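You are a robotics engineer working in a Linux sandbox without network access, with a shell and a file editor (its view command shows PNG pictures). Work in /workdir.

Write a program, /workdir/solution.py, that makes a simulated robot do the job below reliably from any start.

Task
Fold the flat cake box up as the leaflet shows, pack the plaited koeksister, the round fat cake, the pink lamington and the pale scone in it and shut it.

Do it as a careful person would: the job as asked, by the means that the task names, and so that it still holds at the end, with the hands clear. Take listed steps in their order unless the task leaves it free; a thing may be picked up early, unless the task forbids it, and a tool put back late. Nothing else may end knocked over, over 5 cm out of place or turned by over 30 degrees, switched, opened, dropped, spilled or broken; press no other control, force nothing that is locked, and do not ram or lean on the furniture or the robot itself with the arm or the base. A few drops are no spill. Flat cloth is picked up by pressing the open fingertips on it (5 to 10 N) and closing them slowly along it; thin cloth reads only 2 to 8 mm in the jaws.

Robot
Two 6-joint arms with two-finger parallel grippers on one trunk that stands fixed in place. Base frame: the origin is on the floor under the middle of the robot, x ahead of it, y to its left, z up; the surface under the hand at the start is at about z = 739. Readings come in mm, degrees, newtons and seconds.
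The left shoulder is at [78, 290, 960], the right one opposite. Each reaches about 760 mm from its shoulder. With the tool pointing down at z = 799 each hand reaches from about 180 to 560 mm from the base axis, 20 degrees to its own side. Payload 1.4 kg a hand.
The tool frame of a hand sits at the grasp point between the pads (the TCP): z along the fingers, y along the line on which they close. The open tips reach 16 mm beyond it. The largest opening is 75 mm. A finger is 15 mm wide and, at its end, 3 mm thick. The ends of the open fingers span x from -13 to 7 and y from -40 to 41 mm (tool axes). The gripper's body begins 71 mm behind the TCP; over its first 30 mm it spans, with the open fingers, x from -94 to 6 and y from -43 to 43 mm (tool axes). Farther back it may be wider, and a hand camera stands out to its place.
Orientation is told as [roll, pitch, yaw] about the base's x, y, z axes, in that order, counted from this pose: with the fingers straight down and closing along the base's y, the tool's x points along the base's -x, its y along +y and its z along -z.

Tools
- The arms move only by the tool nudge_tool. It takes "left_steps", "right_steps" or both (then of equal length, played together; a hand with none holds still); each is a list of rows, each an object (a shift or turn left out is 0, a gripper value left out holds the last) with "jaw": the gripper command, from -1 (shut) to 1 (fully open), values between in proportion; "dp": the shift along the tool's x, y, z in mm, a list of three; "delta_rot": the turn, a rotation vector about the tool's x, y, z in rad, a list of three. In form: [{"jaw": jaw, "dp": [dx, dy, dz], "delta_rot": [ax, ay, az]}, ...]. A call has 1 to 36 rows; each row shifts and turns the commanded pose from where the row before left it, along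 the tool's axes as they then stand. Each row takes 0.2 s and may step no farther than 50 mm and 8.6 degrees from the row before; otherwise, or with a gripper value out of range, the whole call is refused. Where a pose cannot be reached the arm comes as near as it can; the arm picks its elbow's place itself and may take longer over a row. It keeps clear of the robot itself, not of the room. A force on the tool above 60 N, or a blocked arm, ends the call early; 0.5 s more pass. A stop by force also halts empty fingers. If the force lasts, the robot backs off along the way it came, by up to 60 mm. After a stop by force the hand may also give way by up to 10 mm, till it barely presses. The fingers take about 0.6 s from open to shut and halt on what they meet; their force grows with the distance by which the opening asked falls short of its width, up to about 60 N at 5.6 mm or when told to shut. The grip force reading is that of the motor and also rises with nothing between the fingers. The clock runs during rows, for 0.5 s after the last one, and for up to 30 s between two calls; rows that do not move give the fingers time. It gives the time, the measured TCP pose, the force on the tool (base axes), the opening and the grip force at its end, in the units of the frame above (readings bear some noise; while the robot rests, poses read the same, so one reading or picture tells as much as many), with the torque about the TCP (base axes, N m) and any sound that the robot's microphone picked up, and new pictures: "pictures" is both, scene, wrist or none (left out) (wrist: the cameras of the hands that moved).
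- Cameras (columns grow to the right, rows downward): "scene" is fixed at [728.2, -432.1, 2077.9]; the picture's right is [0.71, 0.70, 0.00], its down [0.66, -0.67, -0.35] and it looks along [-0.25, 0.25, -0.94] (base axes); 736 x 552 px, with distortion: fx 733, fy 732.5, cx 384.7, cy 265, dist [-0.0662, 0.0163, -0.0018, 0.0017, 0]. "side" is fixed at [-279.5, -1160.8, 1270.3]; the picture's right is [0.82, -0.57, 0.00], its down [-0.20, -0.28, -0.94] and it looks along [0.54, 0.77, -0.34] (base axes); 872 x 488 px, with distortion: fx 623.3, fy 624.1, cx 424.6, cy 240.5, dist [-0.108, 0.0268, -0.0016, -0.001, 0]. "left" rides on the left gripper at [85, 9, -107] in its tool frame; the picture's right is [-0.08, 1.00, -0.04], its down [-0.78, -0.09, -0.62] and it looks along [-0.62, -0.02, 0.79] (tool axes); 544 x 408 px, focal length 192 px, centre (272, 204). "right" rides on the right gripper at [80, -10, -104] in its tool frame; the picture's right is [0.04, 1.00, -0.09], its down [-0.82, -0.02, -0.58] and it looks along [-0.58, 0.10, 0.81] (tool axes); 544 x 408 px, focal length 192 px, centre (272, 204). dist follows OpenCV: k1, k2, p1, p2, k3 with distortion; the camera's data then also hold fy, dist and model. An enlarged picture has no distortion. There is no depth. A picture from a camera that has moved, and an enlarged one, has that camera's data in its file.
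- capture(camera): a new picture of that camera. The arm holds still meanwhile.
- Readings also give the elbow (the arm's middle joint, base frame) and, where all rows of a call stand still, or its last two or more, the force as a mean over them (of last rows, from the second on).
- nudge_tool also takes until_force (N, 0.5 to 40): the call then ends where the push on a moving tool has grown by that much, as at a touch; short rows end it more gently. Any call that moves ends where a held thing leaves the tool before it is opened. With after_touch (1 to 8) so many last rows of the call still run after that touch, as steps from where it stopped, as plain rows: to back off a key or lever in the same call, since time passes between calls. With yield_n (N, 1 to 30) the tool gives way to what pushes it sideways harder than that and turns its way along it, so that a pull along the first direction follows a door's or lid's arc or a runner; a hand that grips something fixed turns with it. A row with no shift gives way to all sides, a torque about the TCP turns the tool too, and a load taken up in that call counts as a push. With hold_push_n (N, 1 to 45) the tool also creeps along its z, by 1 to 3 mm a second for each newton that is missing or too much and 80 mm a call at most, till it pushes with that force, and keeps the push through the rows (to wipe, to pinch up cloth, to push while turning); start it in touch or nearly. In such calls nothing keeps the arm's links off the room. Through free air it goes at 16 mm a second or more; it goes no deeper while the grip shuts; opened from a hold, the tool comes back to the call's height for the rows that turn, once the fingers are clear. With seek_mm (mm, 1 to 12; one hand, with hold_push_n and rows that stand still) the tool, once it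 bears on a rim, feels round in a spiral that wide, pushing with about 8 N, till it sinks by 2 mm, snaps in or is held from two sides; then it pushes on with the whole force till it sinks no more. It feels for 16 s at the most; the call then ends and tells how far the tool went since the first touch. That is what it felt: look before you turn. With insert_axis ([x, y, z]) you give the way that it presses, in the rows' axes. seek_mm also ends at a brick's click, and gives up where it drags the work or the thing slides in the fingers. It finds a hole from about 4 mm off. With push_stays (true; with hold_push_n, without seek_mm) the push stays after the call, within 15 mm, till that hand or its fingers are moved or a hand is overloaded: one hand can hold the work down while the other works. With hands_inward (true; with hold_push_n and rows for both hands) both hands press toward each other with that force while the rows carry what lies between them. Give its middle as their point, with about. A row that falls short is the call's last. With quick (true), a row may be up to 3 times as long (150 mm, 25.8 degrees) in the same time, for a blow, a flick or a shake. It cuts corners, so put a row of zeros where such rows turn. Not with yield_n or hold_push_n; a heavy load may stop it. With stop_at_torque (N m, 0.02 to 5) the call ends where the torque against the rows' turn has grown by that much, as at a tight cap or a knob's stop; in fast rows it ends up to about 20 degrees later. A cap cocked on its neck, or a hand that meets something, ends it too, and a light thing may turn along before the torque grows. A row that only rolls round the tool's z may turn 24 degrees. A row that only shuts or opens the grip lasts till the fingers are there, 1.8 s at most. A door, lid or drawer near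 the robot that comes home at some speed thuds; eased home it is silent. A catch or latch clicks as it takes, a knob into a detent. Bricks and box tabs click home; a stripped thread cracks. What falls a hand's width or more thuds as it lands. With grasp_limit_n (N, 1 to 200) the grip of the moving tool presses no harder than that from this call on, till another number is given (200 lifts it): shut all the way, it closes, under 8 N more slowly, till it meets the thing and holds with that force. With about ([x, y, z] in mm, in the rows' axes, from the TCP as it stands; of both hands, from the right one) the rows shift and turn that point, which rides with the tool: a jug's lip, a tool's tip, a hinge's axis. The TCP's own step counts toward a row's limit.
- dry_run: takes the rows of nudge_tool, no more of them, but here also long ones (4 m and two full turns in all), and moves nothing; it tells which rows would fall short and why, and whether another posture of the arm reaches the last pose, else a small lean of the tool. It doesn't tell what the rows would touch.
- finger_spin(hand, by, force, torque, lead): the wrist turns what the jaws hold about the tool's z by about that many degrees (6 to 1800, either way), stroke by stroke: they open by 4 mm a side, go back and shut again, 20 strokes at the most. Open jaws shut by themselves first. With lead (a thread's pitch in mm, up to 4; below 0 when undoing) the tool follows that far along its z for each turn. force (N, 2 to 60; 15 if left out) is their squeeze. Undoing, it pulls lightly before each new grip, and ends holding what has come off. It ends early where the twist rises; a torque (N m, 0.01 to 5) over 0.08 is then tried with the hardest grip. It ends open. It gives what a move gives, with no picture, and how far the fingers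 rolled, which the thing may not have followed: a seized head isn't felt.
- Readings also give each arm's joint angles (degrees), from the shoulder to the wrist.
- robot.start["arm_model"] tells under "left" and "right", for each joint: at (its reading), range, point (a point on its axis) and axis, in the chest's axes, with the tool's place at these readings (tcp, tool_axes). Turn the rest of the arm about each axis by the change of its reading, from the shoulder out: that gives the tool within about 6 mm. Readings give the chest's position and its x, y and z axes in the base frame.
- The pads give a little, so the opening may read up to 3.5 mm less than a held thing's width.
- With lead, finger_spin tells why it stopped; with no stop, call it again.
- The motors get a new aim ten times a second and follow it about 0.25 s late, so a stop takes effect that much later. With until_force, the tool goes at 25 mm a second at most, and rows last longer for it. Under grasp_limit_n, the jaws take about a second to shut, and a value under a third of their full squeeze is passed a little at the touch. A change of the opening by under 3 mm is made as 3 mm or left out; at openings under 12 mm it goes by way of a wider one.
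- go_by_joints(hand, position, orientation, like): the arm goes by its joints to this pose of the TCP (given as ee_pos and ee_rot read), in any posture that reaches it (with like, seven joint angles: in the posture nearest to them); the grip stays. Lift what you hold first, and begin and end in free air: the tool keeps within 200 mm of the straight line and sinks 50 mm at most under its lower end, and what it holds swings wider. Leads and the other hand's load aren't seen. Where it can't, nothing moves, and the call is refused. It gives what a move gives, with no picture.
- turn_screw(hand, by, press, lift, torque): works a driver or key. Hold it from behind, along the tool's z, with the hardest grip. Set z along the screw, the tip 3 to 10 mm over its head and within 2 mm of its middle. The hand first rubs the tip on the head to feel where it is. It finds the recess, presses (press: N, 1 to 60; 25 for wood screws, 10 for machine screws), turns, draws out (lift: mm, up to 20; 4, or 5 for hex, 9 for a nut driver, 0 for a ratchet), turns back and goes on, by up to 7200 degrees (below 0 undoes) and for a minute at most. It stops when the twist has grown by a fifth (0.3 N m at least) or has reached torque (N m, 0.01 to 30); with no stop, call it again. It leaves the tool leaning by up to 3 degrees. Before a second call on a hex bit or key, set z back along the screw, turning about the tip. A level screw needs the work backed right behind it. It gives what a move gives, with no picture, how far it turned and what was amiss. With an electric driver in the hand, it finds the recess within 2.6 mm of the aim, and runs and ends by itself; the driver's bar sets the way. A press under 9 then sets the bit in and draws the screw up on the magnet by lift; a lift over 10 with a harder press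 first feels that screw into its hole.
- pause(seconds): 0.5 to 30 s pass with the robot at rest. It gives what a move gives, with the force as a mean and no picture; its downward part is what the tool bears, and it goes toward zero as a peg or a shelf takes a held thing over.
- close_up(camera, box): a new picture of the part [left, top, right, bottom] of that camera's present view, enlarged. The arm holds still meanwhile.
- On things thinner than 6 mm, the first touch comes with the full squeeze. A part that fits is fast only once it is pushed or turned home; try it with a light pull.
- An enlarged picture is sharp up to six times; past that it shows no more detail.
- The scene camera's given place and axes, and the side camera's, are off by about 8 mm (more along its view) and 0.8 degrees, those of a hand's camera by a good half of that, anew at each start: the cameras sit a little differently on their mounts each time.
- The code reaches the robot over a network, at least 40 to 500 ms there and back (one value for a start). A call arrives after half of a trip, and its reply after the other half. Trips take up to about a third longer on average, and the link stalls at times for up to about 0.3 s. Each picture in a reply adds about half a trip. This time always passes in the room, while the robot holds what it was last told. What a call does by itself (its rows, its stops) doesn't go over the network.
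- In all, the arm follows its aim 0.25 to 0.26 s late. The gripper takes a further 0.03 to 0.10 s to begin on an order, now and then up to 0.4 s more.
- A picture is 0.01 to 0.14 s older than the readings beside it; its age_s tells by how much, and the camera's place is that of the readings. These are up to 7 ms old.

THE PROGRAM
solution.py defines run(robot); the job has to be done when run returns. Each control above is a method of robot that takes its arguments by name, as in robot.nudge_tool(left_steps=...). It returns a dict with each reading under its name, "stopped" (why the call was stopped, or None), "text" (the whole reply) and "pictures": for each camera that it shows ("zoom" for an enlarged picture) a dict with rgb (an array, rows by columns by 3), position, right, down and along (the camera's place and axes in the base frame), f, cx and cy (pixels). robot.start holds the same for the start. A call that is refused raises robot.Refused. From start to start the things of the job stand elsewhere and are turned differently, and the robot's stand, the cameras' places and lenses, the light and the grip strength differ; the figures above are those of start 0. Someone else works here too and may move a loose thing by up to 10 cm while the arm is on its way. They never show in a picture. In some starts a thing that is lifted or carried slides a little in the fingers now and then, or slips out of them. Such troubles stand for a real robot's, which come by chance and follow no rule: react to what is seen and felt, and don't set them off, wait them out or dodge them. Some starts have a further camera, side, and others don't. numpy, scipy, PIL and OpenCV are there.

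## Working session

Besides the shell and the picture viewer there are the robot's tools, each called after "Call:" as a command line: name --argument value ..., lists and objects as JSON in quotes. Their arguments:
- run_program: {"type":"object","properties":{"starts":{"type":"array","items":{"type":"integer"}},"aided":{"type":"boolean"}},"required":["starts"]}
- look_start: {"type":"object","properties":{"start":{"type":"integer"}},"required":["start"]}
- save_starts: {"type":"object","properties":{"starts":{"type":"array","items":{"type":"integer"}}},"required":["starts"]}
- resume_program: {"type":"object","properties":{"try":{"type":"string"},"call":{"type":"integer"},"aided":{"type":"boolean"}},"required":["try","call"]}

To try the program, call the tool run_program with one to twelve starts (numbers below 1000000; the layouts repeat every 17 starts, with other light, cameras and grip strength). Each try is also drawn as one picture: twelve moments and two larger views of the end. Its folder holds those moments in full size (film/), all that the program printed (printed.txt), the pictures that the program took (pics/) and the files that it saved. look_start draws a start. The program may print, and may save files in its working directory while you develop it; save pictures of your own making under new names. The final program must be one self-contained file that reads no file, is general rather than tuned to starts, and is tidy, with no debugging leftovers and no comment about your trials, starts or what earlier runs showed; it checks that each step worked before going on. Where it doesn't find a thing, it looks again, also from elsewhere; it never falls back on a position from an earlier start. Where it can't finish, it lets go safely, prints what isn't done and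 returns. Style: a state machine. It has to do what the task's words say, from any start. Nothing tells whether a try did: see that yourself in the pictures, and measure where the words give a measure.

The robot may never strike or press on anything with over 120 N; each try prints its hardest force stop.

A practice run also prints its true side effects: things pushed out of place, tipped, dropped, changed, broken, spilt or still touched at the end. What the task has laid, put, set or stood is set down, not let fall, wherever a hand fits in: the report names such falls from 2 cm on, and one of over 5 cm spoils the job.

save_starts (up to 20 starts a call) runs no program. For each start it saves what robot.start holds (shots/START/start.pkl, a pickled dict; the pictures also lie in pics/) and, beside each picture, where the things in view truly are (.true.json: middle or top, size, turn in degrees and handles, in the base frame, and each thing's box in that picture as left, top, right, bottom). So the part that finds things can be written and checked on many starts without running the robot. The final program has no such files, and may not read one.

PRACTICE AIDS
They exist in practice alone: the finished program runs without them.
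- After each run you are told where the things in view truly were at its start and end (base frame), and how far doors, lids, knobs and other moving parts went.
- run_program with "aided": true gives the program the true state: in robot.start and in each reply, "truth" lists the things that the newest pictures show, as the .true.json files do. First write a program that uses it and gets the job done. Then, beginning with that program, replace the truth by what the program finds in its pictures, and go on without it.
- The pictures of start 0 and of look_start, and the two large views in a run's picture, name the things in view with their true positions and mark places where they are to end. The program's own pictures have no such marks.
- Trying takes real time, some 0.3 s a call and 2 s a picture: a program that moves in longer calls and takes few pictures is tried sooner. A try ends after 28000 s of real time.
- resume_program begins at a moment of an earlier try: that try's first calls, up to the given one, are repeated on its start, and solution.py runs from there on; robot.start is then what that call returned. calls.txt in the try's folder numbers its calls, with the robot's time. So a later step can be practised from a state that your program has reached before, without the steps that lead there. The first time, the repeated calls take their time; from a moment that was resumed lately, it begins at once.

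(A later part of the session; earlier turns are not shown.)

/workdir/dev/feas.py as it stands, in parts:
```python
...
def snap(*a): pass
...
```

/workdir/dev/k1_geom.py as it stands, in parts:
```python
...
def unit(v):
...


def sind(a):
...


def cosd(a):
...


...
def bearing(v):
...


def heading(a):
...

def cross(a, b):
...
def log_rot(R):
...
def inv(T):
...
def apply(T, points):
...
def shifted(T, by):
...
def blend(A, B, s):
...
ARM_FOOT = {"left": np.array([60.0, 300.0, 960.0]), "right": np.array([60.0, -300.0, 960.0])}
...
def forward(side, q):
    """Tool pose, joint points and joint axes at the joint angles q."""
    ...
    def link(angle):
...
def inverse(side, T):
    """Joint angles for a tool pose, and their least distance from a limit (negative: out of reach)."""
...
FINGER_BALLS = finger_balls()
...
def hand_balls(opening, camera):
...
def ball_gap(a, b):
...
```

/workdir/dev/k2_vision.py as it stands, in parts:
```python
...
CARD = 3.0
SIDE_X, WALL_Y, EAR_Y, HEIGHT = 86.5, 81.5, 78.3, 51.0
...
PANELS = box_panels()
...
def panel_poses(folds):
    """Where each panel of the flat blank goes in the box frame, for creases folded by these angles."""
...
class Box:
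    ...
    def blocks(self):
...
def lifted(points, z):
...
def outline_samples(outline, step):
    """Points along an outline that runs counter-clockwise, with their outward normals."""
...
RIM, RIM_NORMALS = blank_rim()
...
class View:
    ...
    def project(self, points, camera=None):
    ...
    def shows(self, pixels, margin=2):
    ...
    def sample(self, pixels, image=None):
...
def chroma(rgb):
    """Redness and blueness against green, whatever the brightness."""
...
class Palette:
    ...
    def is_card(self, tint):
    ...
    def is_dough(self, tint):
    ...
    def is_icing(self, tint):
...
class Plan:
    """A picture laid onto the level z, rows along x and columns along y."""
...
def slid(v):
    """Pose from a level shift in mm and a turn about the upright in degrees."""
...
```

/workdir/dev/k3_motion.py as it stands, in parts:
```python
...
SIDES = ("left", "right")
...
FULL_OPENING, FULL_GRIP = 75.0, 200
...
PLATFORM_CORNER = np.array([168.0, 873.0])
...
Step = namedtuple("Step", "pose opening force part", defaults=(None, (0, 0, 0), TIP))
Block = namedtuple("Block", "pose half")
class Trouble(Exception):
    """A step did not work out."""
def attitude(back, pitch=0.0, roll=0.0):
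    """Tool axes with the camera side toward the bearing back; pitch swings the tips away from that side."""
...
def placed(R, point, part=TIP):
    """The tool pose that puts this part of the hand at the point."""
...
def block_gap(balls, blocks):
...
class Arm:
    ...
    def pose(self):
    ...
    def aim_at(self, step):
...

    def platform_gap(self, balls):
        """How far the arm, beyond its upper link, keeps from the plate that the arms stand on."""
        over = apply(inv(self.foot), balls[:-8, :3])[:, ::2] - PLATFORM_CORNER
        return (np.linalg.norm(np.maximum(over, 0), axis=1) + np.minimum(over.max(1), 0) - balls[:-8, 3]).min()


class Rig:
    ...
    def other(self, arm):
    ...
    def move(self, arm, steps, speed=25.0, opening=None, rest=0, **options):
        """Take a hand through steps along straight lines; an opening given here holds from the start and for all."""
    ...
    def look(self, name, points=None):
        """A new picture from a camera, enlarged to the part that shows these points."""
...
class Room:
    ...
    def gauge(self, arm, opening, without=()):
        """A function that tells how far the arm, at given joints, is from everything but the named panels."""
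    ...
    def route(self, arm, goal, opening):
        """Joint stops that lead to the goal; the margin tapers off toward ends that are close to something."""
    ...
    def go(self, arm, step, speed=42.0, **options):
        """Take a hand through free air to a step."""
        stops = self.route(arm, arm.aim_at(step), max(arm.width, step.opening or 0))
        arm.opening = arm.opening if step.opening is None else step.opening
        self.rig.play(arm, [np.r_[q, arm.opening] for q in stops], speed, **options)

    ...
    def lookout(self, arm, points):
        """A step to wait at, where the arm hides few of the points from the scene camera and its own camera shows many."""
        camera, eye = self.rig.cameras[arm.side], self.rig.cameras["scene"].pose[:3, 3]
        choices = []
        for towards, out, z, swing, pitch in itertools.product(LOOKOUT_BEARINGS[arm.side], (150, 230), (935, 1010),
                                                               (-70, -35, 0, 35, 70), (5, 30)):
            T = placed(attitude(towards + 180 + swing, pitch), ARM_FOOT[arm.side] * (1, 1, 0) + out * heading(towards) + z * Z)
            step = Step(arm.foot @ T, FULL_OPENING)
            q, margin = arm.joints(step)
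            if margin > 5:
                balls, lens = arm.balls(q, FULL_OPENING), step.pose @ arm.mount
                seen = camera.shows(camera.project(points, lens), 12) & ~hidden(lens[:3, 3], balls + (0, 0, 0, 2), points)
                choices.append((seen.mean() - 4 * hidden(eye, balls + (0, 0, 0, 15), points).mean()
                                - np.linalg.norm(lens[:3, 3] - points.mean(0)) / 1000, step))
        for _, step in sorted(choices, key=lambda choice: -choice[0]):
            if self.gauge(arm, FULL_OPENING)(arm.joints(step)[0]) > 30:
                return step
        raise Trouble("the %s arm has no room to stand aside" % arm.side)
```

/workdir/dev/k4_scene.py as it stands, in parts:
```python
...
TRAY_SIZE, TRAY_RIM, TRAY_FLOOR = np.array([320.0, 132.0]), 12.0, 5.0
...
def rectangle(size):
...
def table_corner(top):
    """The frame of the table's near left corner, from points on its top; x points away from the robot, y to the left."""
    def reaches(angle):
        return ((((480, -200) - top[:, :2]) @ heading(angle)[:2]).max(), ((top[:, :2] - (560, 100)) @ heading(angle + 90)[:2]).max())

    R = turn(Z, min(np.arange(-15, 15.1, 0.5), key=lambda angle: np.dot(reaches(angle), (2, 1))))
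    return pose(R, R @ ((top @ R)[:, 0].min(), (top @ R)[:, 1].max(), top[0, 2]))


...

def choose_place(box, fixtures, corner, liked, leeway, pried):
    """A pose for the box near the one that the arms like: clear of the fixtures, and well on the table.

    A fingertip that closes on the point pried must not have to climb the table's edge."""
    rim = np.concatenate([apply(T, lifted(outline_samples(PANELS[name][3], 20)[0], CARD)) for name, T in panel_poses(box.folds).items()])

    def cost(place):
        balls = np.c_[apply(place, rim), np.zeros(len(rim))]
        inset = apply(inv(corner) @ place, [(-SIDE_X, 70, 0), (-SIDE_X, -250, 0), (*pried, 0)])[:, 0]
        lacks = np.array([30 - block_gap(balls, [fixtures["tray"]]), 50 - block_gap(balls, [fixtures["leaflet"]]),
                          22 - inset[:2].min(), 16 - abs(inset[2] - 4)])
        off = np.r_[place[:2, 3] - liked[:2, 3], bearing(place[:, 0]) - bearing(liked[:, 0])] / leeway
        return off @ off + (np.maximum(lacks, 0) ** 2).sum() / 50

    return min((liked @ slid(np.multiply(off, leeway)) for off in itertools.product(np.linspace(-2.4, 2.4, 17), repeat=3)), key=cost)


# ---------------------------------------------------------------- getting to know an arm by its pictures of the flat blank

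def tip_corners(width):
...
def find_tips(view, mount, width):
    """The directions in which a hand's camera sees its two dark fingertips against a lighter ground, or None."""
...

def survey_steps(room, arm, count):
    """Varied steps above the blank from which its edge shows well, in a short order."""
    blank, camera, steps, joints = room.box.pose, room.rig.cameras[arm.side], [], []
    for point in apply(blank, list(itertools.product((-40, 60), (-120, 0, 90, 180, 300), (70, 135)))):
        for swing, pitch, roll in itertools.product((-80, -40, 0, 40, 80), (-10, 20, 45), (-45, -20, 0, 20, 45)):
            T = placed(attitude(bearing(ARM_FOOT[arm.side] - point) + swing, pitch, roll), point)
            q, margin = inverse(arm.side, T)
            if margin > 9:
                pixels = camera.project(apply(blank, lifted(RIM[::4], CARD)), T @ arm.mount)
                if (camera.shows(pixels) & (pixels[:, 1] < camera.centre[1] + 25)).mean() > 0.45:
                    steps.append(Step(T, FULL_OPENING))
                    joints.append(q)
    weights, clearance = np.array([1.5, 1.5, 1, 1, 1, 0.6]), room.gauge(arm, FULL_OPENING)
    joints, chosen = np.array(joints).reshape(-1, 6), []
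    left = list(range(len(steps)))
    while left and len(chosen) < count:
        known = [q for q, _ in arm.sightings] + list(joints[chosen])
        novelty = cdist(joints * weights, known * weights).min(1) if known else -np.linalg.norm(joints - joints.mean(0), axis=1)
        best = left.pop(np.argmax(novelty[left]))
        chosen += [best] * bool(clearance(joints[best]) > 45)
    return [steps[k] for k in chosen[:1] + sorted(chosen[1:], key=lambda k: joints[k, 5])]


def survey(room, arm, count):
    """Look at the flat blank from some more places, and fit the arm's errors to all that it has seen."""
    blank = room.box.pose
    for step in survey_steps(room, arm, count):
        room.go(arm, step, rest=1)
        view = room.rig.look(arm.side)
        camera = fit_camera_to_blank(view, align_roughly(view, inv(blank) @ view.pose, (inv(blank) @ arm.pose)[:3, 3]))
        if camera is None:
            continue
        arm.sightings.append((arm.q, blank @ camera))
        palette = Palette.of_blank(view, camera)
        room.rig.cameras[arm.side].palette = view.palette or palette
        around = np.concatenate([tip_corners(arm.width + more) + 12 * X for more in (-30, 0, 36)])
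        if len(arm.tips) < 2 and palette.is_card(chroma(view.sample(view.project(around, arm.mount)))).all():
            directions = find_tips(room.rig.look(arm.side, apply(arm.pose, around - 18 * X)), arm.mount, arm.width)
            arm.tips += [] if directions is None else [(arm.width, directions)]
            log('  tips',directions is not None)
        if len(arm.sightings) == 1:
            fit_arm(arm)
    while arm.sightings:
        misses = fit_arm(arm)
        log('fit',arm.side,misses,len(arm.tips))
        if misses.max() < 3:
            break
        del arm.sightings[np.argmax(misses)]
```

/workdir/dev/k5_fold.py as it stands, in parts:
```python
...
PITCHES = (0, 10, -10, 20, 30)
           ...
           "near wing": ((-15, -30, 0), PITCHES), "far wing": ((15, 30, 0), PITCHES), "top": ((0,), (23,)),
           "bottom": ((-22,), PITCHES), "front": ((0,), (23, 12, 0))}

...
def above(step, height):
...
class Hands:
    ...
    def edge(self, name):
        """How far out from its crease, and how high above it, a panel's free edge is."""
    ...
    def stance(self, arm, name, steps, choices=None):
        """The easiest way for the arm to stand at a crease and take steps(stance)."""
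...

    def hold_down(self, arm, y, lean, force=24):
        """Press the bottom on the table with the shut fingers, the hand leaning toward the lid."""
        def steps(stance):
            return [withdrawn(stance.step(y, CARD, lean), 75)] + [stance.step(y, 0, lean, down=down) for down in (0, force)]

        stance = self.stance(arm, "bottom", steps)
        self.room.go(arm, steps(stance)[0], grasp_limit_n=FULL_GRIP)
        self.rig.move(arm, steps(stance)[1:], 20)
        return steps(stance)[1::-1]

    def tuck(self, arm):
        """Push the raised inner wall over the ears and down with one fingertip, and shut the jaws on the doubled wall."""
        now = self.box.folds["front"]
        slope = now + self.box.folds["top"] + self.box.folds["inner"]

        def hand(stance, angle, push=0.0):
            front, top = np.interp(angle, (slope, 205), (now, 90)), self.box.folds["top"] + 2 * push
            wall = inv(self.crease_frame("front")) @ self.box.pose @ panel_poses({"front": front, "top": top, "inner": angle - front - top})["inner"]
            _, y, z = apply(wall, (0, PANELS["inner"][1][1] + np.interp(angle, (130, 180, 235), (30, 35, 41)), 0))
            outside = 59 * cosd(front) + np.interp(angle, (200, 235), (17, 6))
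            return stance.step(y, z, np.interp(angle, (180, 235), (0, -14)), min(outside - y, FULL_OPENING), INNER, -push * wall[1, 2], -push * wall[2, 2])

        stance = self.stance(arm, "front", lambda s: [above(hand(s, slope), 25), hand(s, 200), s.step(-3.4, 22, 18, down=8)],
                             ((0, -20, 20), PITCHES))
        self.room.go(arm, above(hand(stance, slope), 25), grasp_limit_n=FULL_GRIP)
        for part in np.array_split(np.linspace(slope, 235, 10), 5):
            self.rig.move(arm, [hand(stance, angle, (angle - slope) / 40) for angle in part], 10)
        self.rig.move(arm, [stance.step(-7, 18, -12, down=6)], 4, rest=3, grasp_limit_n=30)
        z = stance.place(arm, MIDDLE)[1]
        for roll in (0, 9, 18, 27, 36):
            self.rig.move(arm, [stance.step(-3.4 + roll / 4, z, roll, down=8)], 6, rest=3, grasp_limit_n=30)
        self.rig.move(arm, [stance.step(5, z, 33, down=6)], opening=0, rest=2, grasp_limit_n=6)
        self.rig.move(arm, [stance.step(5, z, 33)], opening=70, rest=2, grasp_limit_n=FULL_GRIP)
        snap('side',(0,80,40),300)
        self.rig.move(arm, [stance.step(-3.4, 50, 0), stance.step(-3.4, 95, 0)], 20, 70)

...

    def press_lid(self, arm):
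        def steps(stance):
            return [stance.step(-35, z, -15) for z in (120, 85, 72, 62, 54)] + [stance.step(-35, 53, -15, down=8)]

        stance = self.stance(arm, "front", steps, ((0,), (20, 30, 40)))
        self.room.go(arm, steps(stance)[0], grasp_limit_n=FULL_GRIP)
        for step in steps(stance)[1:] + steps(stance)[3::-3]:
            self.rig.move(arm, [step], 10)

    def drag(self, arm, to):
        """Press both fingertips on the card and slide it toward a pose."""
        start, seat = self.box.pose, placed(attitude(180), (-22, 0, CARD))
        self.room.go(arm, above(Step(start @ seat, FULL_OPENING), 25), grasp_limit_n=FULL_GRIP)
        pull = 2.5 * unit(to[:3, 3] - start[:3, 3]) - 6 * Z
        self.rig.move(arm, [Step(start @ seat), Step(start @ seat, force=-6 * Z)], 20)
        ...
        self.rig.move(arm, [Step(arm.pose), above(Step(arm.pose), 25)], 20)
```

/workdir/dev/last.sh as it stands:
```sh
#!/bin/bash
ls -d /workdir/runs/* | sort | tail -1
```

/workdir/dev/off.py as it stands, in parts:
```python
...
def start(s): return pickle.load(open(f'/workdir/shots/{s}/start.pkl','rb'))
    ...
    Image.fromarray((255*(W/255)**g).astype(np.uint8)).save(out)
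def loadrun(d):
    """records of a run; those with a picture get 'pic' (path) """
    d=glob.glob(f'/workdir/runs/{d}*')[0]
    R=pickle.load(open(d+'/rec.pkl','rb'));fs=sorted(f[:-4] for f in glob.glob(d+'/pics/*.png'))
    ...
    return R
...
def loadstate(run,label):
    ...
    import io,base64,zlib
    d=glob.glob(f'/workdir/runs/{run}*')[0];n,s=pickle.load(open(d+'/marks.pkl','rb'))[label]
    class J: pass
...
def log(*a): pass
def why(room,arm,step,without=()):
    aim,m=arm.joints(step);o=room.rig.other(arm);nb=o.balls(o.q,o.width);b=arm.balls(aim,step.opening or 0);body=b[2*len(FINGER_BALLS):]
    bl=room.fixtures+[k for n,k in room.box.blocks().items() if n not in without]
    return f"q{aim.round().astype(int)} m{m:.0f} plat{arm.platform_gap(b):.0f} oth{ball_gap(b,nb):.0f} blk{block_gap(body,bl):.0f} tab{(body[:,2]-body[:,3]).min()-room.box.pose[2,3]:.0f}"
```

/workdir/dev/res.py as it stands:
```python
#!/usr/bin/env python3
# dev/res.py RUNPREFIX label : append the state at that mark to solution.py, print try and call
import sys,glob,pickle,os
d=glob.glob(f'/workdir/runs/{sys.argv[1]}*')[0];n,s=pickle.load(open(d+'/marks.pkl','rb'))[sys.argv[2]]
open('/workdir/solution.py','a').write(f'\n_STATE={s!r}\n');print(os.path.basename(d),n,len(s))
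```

View /workdir/pics/m.png

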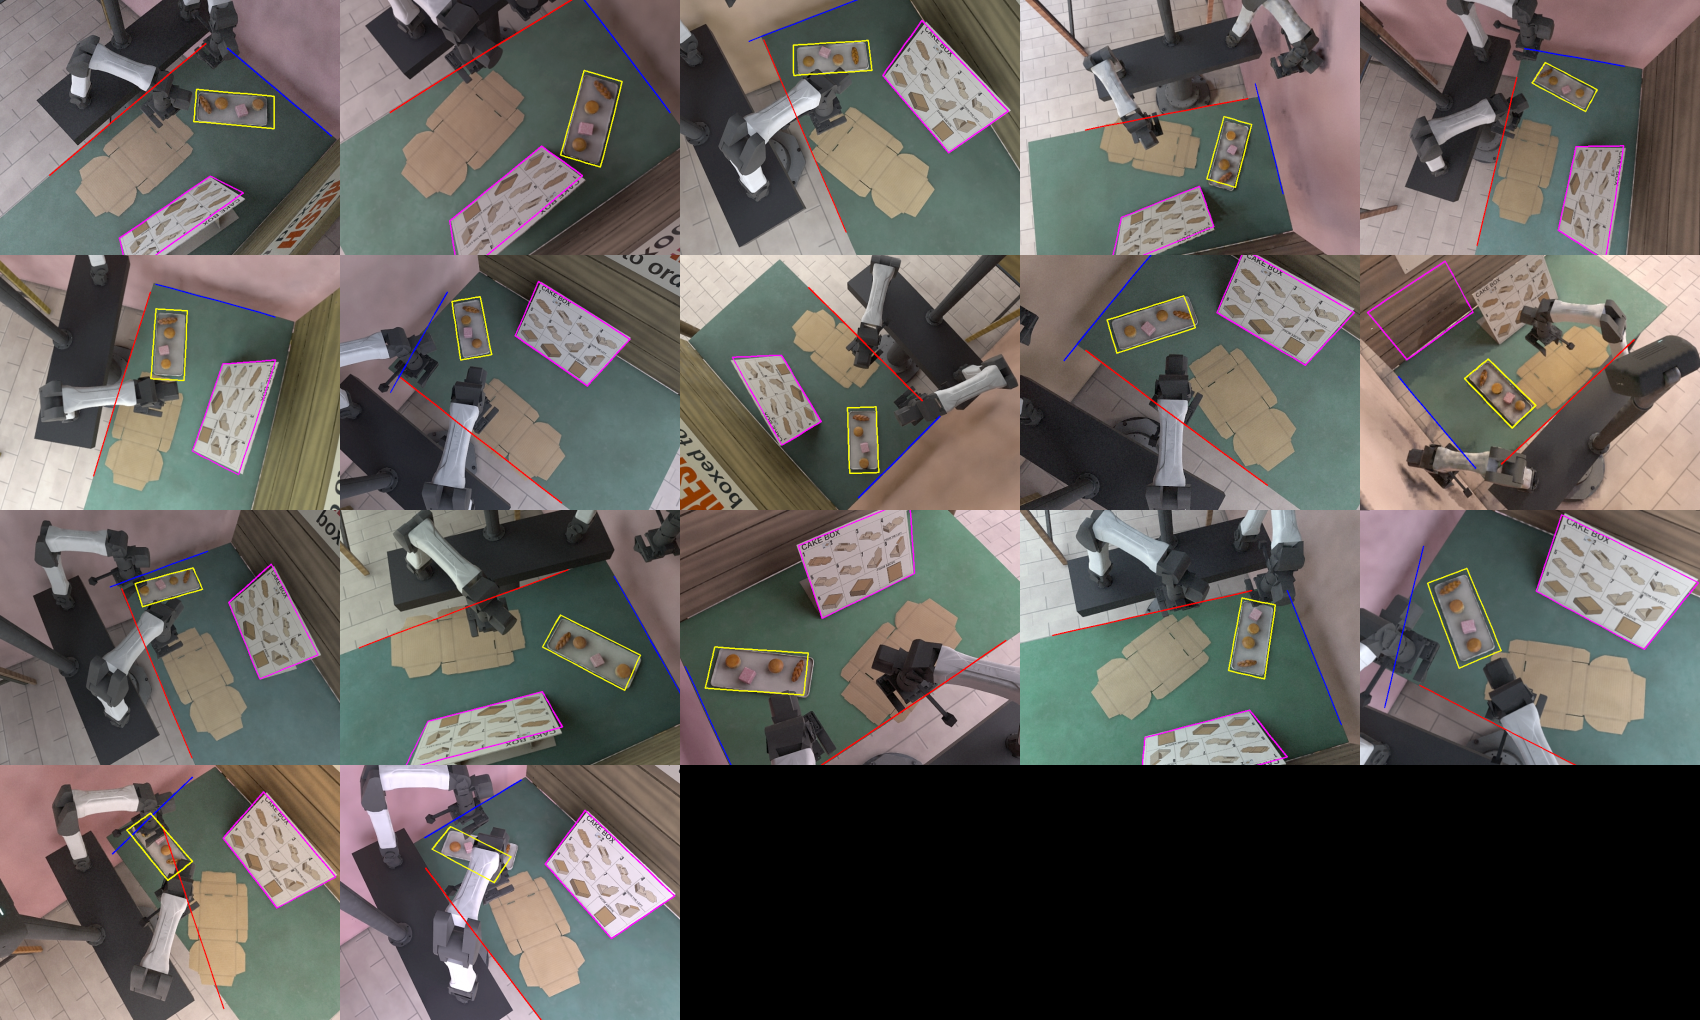

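```bash
cd /workdir
python3 - <<'E'
exec(open('/workdir/dev/off.py').read())
for s in (1,3,9,11):
    R=loadrun(f'047_start{s}/');st=start(s)
    for h in SIDES:
        E=[];D=[]
        for r in R:
            a=r['arms'][h]
            if r['tool']=='nudge_tool' and a['pose'][2,3]>770 and not (D and np.abs(a['aim']-D[-1][2]).max()<1e-6):
                c=forward(h,a['aim'])[0];q=forward(h,a['q'])[0];E.append(np.r_[q[:3,3]-c[:3,3],np.degrees(log_rot(q[:3,:3]@c[:3,:3].T))]);D.append((a['aim']+a['lead']-a['q'],np.sign(a['lead']),a['aim']))
        print(s,h,len(E),st[h+'_ee_rot'],np.mean(E,0),np.std(E,0).round(1),np.median([d*g for d,g,_ in D],0))
E
```

```text
Traceback (most recent call last):
  File "<stdin>", line 3, in <module>
  File "<string>", line 21, in loadrun
NotADirectoryError: [Errno 20] Not a directory: '/workdir/runs/047_start1/log.txt/rec.pkl'
```

```bash
cd /workdir; python3 - <<'E'
s=open('dev/off.py').read()
s=s.replace("def loadrun(d):","def rundir(d):\n    d=str(d).replace(':','_start');return sorted(glob.glob(f'/workdir/runs/{d}*'))[0]\ndef loadrun(d):")
s=s.replace("d=glob.glob(f'/workdir/runs/{d}*')[0]","d=rundir(d)").replace("d=glob.glob(f'/workdir/runs/{run}*')[0]","d=rundir(run)")
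s=s.replace("bl=room.fixtures+[k for n,k in room.box.blocks().items() if n not in without]","bl=room.blocks(without)")
open('dev/off.py','w').write(s)
s=open('dev/res.py').read()
s=s.replace("glob.glob(f'/workdir/runs/{sys.argv[1]}*')[0]","sorted(glob.glob('/workdir/runs/'+sys.argv[1].replace(':','_start')+'*'))[0]")
open('dev/res.py','w').write(s)
E
cat > dev/lg.sh <<'E'
#!/bin/bash
cd /workdir; d=$(dev/last.sh); [ -n "$1" ] && d=$(ls -d runs/${1/:/_start}*|head -1); sed -E 's/ t[0-9]+ / /' $d/log.txt
E
cat > /tmp/trk.py <<'E'
exec(open('/workdir/dev/off.py').read())
for d in sorted(glob.glob(f'/workdir/runs/{sys.argv[1]}*')):
    s=d.split('start')[1];R=loadrun(os.path.basename(d))
    for h in SIDES:
        E=[];D=[]
        for r in R:
            a=r['arms'][h]
            if r['tool']=='nudge_tool' and a['pose'][2,3]>790 and not (D and np.abs(a['aim']-D[-1][2]).max()<1e-6) and a['lead'].any():
                c=forward(h,a['aim'])[0];q=forward(h,a['q'])[0];E.append(np.r_[q[:3,3]-c[:3,3],np.degrees(log_rot(q[:3,:3]@c[:3,:3].T))]);D.append((a['aim']+a['lead']-a['q'],np.sign(a['lead']),a['aim']))
        if len(E)>4: print(s,h,len(E),start(int(s))[h+'_ee_rot'] if int(s)<17 else '',np.median(E,0).round(1),np.std(E,0).round(1),np.median([d*g for d,g,_ in D],0))
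E
python3 /tmp/trk.py 047;python3 /tmp/trk.py 030
```

```text
1 right 6 [0.2, 0.3, -0.1] [-0.9  0.5  0.9 -0.1  0.   0.2] [1.3 0.5 1.4 0.2 0.3 0.1] [0.1  0.15 0.36 0.16 0.31 0.24]
11 right 7 [0.6, -0.2, 0.0] [-0.1  0.2 -0.2 -0.1 -0.1  0. ] [0.6 1.2 0.9 0.2 0.3 0.1] [0.13 0.16 0.22 0.34 0.06 0.15]
3 right 7 [0.3, -0.1, -0.1] [ 0.5  0.6  0.7 -0.  -0.1  0.1] [1.3 1.2 0.5 0.2 0.2 0.2] [ 0.16  0.56  0.36 -0.03  0.1   0.23]
9 right 7 [0.2, 0.3, 0.1] [-0.2  0.8 -0.3 -0.2 -0.1 -0.1] [0.9 1.  0.8 0.2 0.1 0.2] [0.06 0.28 0.27 0.17 0.43 0.23]
```

```bash
cd /workdir; python3 - <<'E'
s=open('/workdir/dev/k3_motion.py').read()
s=s.replace('''    def platform_gap(self, balls):
        """How far the arm, beyond its upper link, keeps from the plate that the arms stand on."""
        over = apply(inv(self.foot), balls[:-8, :3])[:, ::2] - PLATFORM_CORNER
        return (np.linalg.norm(np.maximum(over, 0), axis=1) + np.minimum(over.max(1), 0) - balls[:-8, 3]).min()
''','''    def body_gap(self, balls):
        """How far the arm keeps from the plate that it stands on, and its hand from its upper link."""
        over = apply(inv(self.foot), balls[:-8, :3])[:, ::2] - PLATFORM_CORNER
        return min((np.linalg.norm(np.maximum(over, 0), axis=1) + np.minimum(over.max(1), 0) - balls[:-8, 3]).min(),
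                   2 * ball_gap(balls[:-23], balls[-8:]))
''').replace('platform_gap','body_gap')
s=s.replace('''        """Take a hand through free air to a step."""
        stops = self.route(arm, arm.aim_at(step), max(arm.width, step.opening or 0))
''','''        """Take a hand through free air to a step, slowing down at the end."""
        *stops, goal = self.route(arm, arm.aim_at(step), max(arm.width, step.opening or 0))
        back = [arm.aim, *stops][-1] - goal
        stops += [goal + back * min(0.5, degrees / (np.abs(back).max() + 1e-9)) for degrees in (3, 1, 0)]
''')
s=s.replace("(150, 230), (935, 1010)","(170, 240), (935, 1010)")
open('/workdir/dev/k3_motion.py','w').write(s)
for f in ('off.py','feas.py'):
    s=open('/workdir/dev/'+f).read().replace('platform_gap','body_gap');open('/workdir/dev/'+f,'w').write(s)

s=open('/workdir/dev/k4_scene.py').read()
s=s.replace('''    return pose(R, R @ ((top @ R)[:, 0].min(), (top @ R)[:, 1].max(), top[0, 2]))''',
'''    return pose(R, R @ ((top @ R)[:, 0].min(), max((top @ R)[:, 1].max(), ARM_FOOT["left"] @ R[:, 1] + 100), top[0, 2]))''')
a=s.index('def choose_place');b=s.index('# ---------------------------------------------------------------- getting to know')
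s=s[:a]+'''class Place:
    """A pose for the box near the one that the arms like: clear of the fixtures, and well on the table.

    A fingertip that closes on the point pried must not have to climb the table's edge."""

    LEEWAY = np.array([14.0, 45.0, 5.0])

    def __init__(self, box, fixtures, corner, liked, pried):
        self.fixtures, self.corner, self.liked, self.pried = fixtures, corner, liked, pried
        self.rim = np.concatenate([apply(T, lifted(outline_samples(PANELS[name][3], 20)[0], CARD))
                                   for name, T in panel_poses(box.folds).items()])
        self.pose = min((pose(p=(*liked, box.pose[2, 3])) @ slid(self.LEEWAY * off)
                         for off in itertools.product(np.linspace(-2.8, 2.8, 15), repeat=3)), key=self.cost)

    def cost(self, T):
        balls = np.c_[apply(T, self.rim), np.zeros(len(self.rim))]
        inset = apply(inv(self.corner) @ T, [(-SIDE_X, 70, 0), (-SIDE_X, -250, 0), (*self.pried, 0)])[:, 0]
        lacks = np.array([30 - block_gap(balls, [self.fixtures["tray"]]), 50 - block_gap(balls, [self.fixtures["leaflet"]]),
                          22 - inset[:2].min(), 14 - abs(inset[2] - 4)])
        off = np.r_[T[:2, 3] - self.liked, bearing(T[:, 0])] / self.LEEWAY
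        return off @ off + (np.maximum(lacks, 0) ** 2).sum() / 50

    def suits(self, T):
        return self.cost(T) < self.cost(self.pose) + 4


'''+s[b:]
a=s.index('def survey_steps');b=s.index('def survey(')
s=s[:a]+'''def survey_steps(room, arm, around, count):
    """Varied steps round a place from which the blank's edge shows well; the first show the fingertips against the card."""
    blank, lens, steps, joints, backdrop = room.box.pose, room.rig.cameras[arm.side], [], [], []
    for point in around + list(itertools.product((-50, 60), (-180, -60, 50, 160, 270), (70, 135))):
        for swing, pitch, roll in itertools.product((-80, -40, 0, 40, 80), (-10, 20, 45), (-45, -20, 0, 20, 45)):
            T = placed(attitude(bearing(ARM_FOOT[arm.side] - point) + swing, pitch, roll), point)
            q, margin = inverse(arm.side, T)
            if margin > 9:
                camera = inv(blank) @ T @ arm.mount
                pixels = lens.project(lifted(RIM[::4], CARD), camera)
                if (lens.shows(pixels) & (pixels[:, 1] < lens.centre[1] + 25)).mean() > 0.45:
                    rays = apply(inv(blank) @ T, tip_corners(FULL_OPENING)) - camera[:3, 3]
                    behind = camera[:3, 3] - rays * camera[2, 3] / np.minimum(rays[:, 2:], -1)
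                    steps.append(Step(T, FULL_OPENING))
                    joints.append(q)
                    backdrop.append(min(30, ((120, 205) - np.abs(behind[:, :2] - (0, -70))).min()))
    weights, clearance = np.array([1.5, 1.5, 1, 1, 1, 0.6]), room.gauge(arm, FULL_OPENING)
    joints, left, chosen = np.array(joints).reshape(-1, 6), list(range(len(steps))), []
    while left and len(chosen) < count:
        known = [q for q, _ in arm.sightings] + list(joints[chosen])
        worth = cdist(joints * weights, known * weights).min(1) if known else -np.linalg.norm(joints - joints.mean(0), axis=1)
        best = left.pop(np.argmax((worth + 3 * (len(chosen) < 2) * np.array(backdrop))[left]))
        chosen += [best] * bool(clearance(joints[best]) > 45)
    return [steps[k] for k in chosen[:2] + sorted(chosen[2:], key=lambda k: joints[k, 5])]


'''+s[b:]
s=s.replace("def survey(room, arm, count):","def survey(room, arm, around, count):").replace("survey_steps(room, arm, count):\n        room.go(arm, step, rest=1)","survey_steps(room, arm, around, count):\n        room.go(arm, step, rest=1)")
s=s.replace('''        around = np.concatenate([tip_corners(arm.width + more) + 12 * X for more in (-30, 0, 36)])
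        if len(arm.tips) < 2 and palette.is_card(chroma(view.sample(view.project(around, arm.mount)))).all():
            directions = find_tips(room.rig.look(arm.side, apply(arm.pose, around - 18 * X)), arm.mount, arm.width)
''','''        beside = np.concatenate([tip_corners(arm.width + more) + 8 * X for more in (-20, 0, 20)])
        if len(arm.tips) < 3 and palette.is_card(chroma(view.sample(view.project(beside, arm.mount)))).mean() > 0.8:
            close = room.rig.look(arm.side, apply(arm.pose, tip_corners(arm.width + 70)))
            directions = find_tips(close, arm.mount, arm.width)
''').replace("log('  tips',directions is not None)","log('  tips',None if directions is None else 1000*directions.ravel())")
open('/workdir/dev/k4_scene.py','w').write(s)

s=open('/workdir/dev/k5_fold.py').read()
def cut(s,a,b): i=s.index('    def '+a);j=s.index('    def '+b);return s[:i]+s[j:]
s=cut(s,'hold_down','tuck(');s=cut(s,'press_lid','drag')
s=s.replace('''           "bottom": ((-22,), PITCHES), "front"''','''           "front"''')
s=s.replace("        snap('side',(0,80,40),300)\n","").replace("        snap()\n","")
s=s.replace('''    def drag(self, arm, to):
        """Press both fingertips on the card and slide it toward a pose."""''','''    def slide(self, arm, name, to):
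        """Take a standing wall by its faces and slide the box to a pose."""
        angle = self.box.folds[name]

        def steps(stance):
            hold = stance.step(-3.4 if name == "front" else 36 * cosd(angle), 34, np.clip(angle - 90, -5, 0), 44)
            way = [Step(blend(self.box.pose, to, s) @ inv(self.box.pose) @ hold.pose, 44) for s in (0, 0.33, 0.67, 1)]
            return [above(hold, 45), *way, above(way[-1], 45)]

        way = steps(self.stance(arm, name, steps, ((0, -30, 30), (20, 10, 30, 0, -10))))
        self.room.go(arm, way[0], grasp_limit_n=FULL_GRIP)
        self.rig.move(arm, way[1:2], 15)
        self.rig.move(arm, [], opening=0, rest=4, grasp_limit_n=40)
        self.rig.move(arm, way[2:-1], 12, 0, rest=2)
        self.rig.move(arm, way[-2:-1] * 3 + way[-1:], opening=44, grasp_limit_n=FULL_GRIP)
        self.box.pose = to

    def coax(self, arm, to):
        """Press both fingertips on the flat card and draw it toward a pose."""''')
open('/workdir/dev/k5_fold.py','w').write(s)
E
cat > dev/k6_cakes.py <<'E'


# ---------------------------------------------------------------- the cakes

# A cake's frame lies under its middle, with x along its length.
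Cake = namedtuple("Cake", "kind pose size")
CAKE_SIZES = {"round cake": (52.0, 52.0, 27.5), "lamington": (46.0, 40.0, 27.0), "koeksister": (88.0, 30.0, 20.0)}
CAKE_SEATS = (("round cake", (36, -36)), ("round cake", (-36, -36)), ("lamington", (47, 26)), ("koeksister", (-26, 24)))
PAD = np.array([-4.0, 0.0, 8.0])
SOFT_GRIP = 3.5


def cake_shape(kind):
    """Points on the surface of a cake of unit size."""
    around = np.array([heading(angle)[:2] for angle in range(0, 360, 15)])
    squareness, rings = {"round cake": (2, ((0, 0.85), (0.3, 1), (0.6, 0.95), (0.85, 0.7), (1, 0.3))),
                         "lamington": (9, ((0, 1), (0.9, 1), (1, 0.9))),
                         "koeksister": (2.6, ((0, 0.7), (0.5, 1), (1, 0.7)))}[kind]
    around = around / np.linalg.norm(around, squareness, axis=1, keepdims=True) / 2
    return np.concatenate([lifted(around * width, z) for z, width in rings])


def fit_cake(kind, blob, eye, floor):
    """The cake standing on the floor whose outline, seen from the eye, best bounds a blob of points on a level."""
    directions = np.array([heading(angle) for angle in range(0, 360, 10)]).T
    bounds, shape, usual = (blob @ directions).max(0), cake_shape(kind), np.array(CAKE_SIZES[kind])

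    def cake(v):
        return Cake(kind, shifted(slid(v), floor * Z), usual * (v[3], v[3] if kind == "round cake" else v[4], 1))

    def misses(v):
        rays = apply(cake(v).pose, shape * cake(v).size) - eye
        outline = eye + rays * (blob[0, 2] - eye[2]) / rays[:, 2:]
        return np.r_[(outline @ directions).max(0) - bounds, 25 * (v[3:] - 1)]

    fit = min((least_squares(misses, np.r_[blob.mean(0)[:2], yaw, 1, 1], x_scale=(1, 1, 3, 0.03, 0.03), max_nfev=20)
               for yaw in range(0, 180, 180 if kind == "round cake" else 45)), key=lambda fit: fit.cost)
    return cake(fit.x), np.sqrt(np.mean(fit.fun ** 2))


def blobs(mask, least):
    labels, count = ndimage.label(mask)
    return [labels == k for k in np.flatnonzero(np.bincount(labels.ravel()) > least) if k]


def find_cakes(view, floor, low, high):
    """The cakes that stand on the level floor between two corners."""
    plan = Plan(view, floor + 15, low, high, 1.5)
    dough, icing = (ndimage.binary_fill_holes(ndimage.gaussian_filter(1.0 * (plan.shown & mask), 1.2) > 0.5)
                    for mask in (view.palette.is_dough(plan.tint), view.palette.is_icing(plan.tint)))
    parts = [("lamington", blob) for blob in blobs(ndimage.binary_opening(icing, iterations=3), 400)]
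    for blob in blobs(dough, 400):
        depth = ndimage.distance_transform_edt(blob) * plan.cell
        if depth.max() < 38:
            for core in blobs(depth > 19.5, 8):
                disc = ndimage.distance_transform_edt(~core) * plan.cell
                parts.append(("round cake", blob & (disc < 21)))
                blob = blob & (disc > 22)
            parts += [("koeksister", rest) for rest in blobs(ndimage.binary_opening(blob, iterations=3), 400)]
    fits = [fit_cake(kind, plan.points[mask], view.pose[:3, 3], floor) for kind, mask in parts if mask.sum() < 3000]
    log('cakes',*[f'{c.kind[0]}{c.pose[:2,3].round()}{c.size[:2].round()}e{e:.1f}' for c,e in fits])
    return [cake for cake, miss in fits if miss < 3.5]


def cake_block(cake):
    return Block(shifted(cake.pose, cake.size[2] / 2 * Z), cake.size * ((0.44, 0.44, 0.5) if cake.kind == "round cake" else 0.5))


class Packer:
    """The moves that pack cakes."""

    def __init__(self, rig, room):
        self.rig, self.room = rig, room

    def worth(self, arm, steps, without=()):
        """How well the arm can take these steps, its fingers keeping clear of cakes and walls too; below 0 it can't."""
        ease = self.room.ease(arm, steps, without)
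        if ease < 0:
            return -np.inf
        fingers = hand_balls(steps[0].opening, arm.mount)[:2 * len(FINGER_BALLS)]
        room = block_gap(np.c_[apply(steps[0].pose, fingers[:, :3]), fingers[:, 3]], self.room.blocks(("tray", "bottom", *without)))
        return 10 + min(ease, 10) + 2 * min(room, 5)

    def holds(self, arm, cake, spare, height):
        """For each pitch and roll of the hand, the worth of its best hold on a cake, and that hold."""
        along, home = bearing(cake.pose[:, 0]), bearing(ARM_FOOT[arm.side] - cake.pose[:3, 3])
        backs = {"round cake": home + np.arange(-60, 61, 20), "lamington": along + np.arange(0, 360, 90),
                 "koeksister": along + np.array([0, 180])}[cake.kind]
        best = {}
        for pitch, roll, back in itertools.product((5, 15, 25, 34), (-22, -11, 0, 11, 22), backs):
            opening = min(FULL_OPENING, cake.size[int(abs(cosd(back - along)) > 0.7)] + spare + abs(roll) / 4)
            T = placed(attitude(back, pitch, roll), cake.pose[:3, 3] + 0.45 * cake.size[2] * Z, PAD)
            step = above(Step(T, opening), max(0, cake.pose[2, 3] + 3 - apply(T, tip_corners(opening))[:, 2].min()))
            worth = self.worth(arm, [step, above(step, height)]) - abs(roll) / 4 - abs(pitch - 20) / 10
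            if worth > best.get((pitch, roll), (0, None))[0]:
                best[pitch, roll] = (worth, step)
        return best

    def plan(self, arm, cake, seat):
        """The holds in which the arm takes a cake and sets it down on a seat, or None."""
        takes = self.holds(arm, cake, 18, 50)
        puts = self.holds(arm, cake._replace(pose=seat), 9, 65) if takes else {}
        pairs = [(takes[a][0] + puts[b][0] - tilt / 2, takes[a][1], above(puts[b][1], cake.size[0] / 3 * sind(tilt)))
                 for a, b in itertools.product(takes, puts) for tilt in [np.hypot(*np.subtract(a, b))] if tilt < 23]
        log('plan',cake.kind,len(takes),len(puts),max([p[0] for p in pairs],default=0.0))
        return max(pairs, key=lambda pair: pair[0])[1:] if pairs else None

    def carry(self, arm, cake, take, put):
        """Look at a cake again from just above it, take it softly, and set it down."""
        self.room.go(arm, above(take, 45), rest=1, grasp_limit_n=FULL_GRIP)
        middle = cake.pose[:3, 3]
        shifts = [other.pose[:3, 3] - middle for other in find_cakes(self.rig.look(arm.side), middle[2], middle - 70, middle + 70)
                  if other.kind == cake.kind]
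        shift = min(shifts, key=np.linalg.norm, default=None)
        log('  shift',shift)
        if shift is None or np.linalg.norm(shift) > 9:
            raise Trouble("the %s isn't where it was" % cake.kind)
        take = Step(shifted(take.pose, shift / 2), take.opening)
        self.rig.move(arm, [above(take, 25), take], 12)
        self.rig.move(arm, [], opening=0, rest=9, grasp_limit_n=SOFT_GRIP)
        width = arm.width
        for steps, speed in (([above(take, 20)], 8), ([above(take, 68)], 15), ([], 0), ([above(put, 12), put], 10)):
            if arm.width < max(width - 6, cake.size[1] - 14):
                self.rig.move(arm, [Step(arm.pose)] * 3 + [above(Step(arm.pose), 50)], 15, take.opening)
                raise Trouble("the %s isn't in the fingers" % cake.kind)
            if steps:
                self.rig.move(arm, steps, speed, 0)
            else:
                self.room.go(arm, Step(above(put, 68).pose), 24)
        self.rig.move(arm, [put] * 4 + [above(put, 30), above(put, 65)], 12, min(FULL_OPENING, arm.width + 11))

    def shift_tray(self, arm, to):
        """Take the tray by its rim and slide it to a pose."""
        tray = self.room.fixtures["tray"]
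        ways = []
        for point, normal in zip(*outline_samples(rectangle(2 * tray.half[:2] - 12), 38)):
            for back, pitch, roll in itertools.product((90, -90), (0, 15, 30), (-20, -10, 0, 10, 20)):
                T = placed(attitude(bearing(normal) + back, pitch, roll), (*point, TRAY_FLOOR + pitch / 12))
                way = [Step(blend(tray.pose, to, s) @ T, 24) for s in (0, 0.5, 1)]
                lever = cross(apply(tray.pose, T[:3, 3]) - tray.pose[:3, 3], unit(to[:3, 3] - tray.pose[:3, 3]))[2]
                ways.append((self.worth(arm, way[::2]) - abs(lever) / 12 - (abs(roll) + pitch) / 8, way))
        worth, way = max(ways, key=lambda pair: pair[0])
        log('tray',worth,way[0].pose[:3,3],way[0].pose[:3,2]*10)
        if worth < -10:
            raise Trouble("the %s hand can't get at the tray" % arm.side)
        self.room.go(arm, above(way[0], 45), grasp_limit_n=FULL_GRIP)
        self.rig.move(arm, [way[0], way[0]._replace(force=-1.5 * Z)], 12)
        self.rig.move(arm, [], opening=0, rest=5, grasp_limit_n=20)
        self.rig.look(arm.side, apply(arm.pose, tip_corners(120)))
        self.rig.move(arm, way[1:], 8, 0, rest=2)
        self.rig.move(arm, [Step(arm.pose)], opening=0)
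        self.rig.move(arm, [Step(arm.pose)] * 3 + [above(Step(arm.pose), 45)], 12, 24, grasp_limit_n=FULL_GRIP)
        self.room.fixtures["tray"] = tray._replace(pose=to)
E
```

```text
(no output)
```

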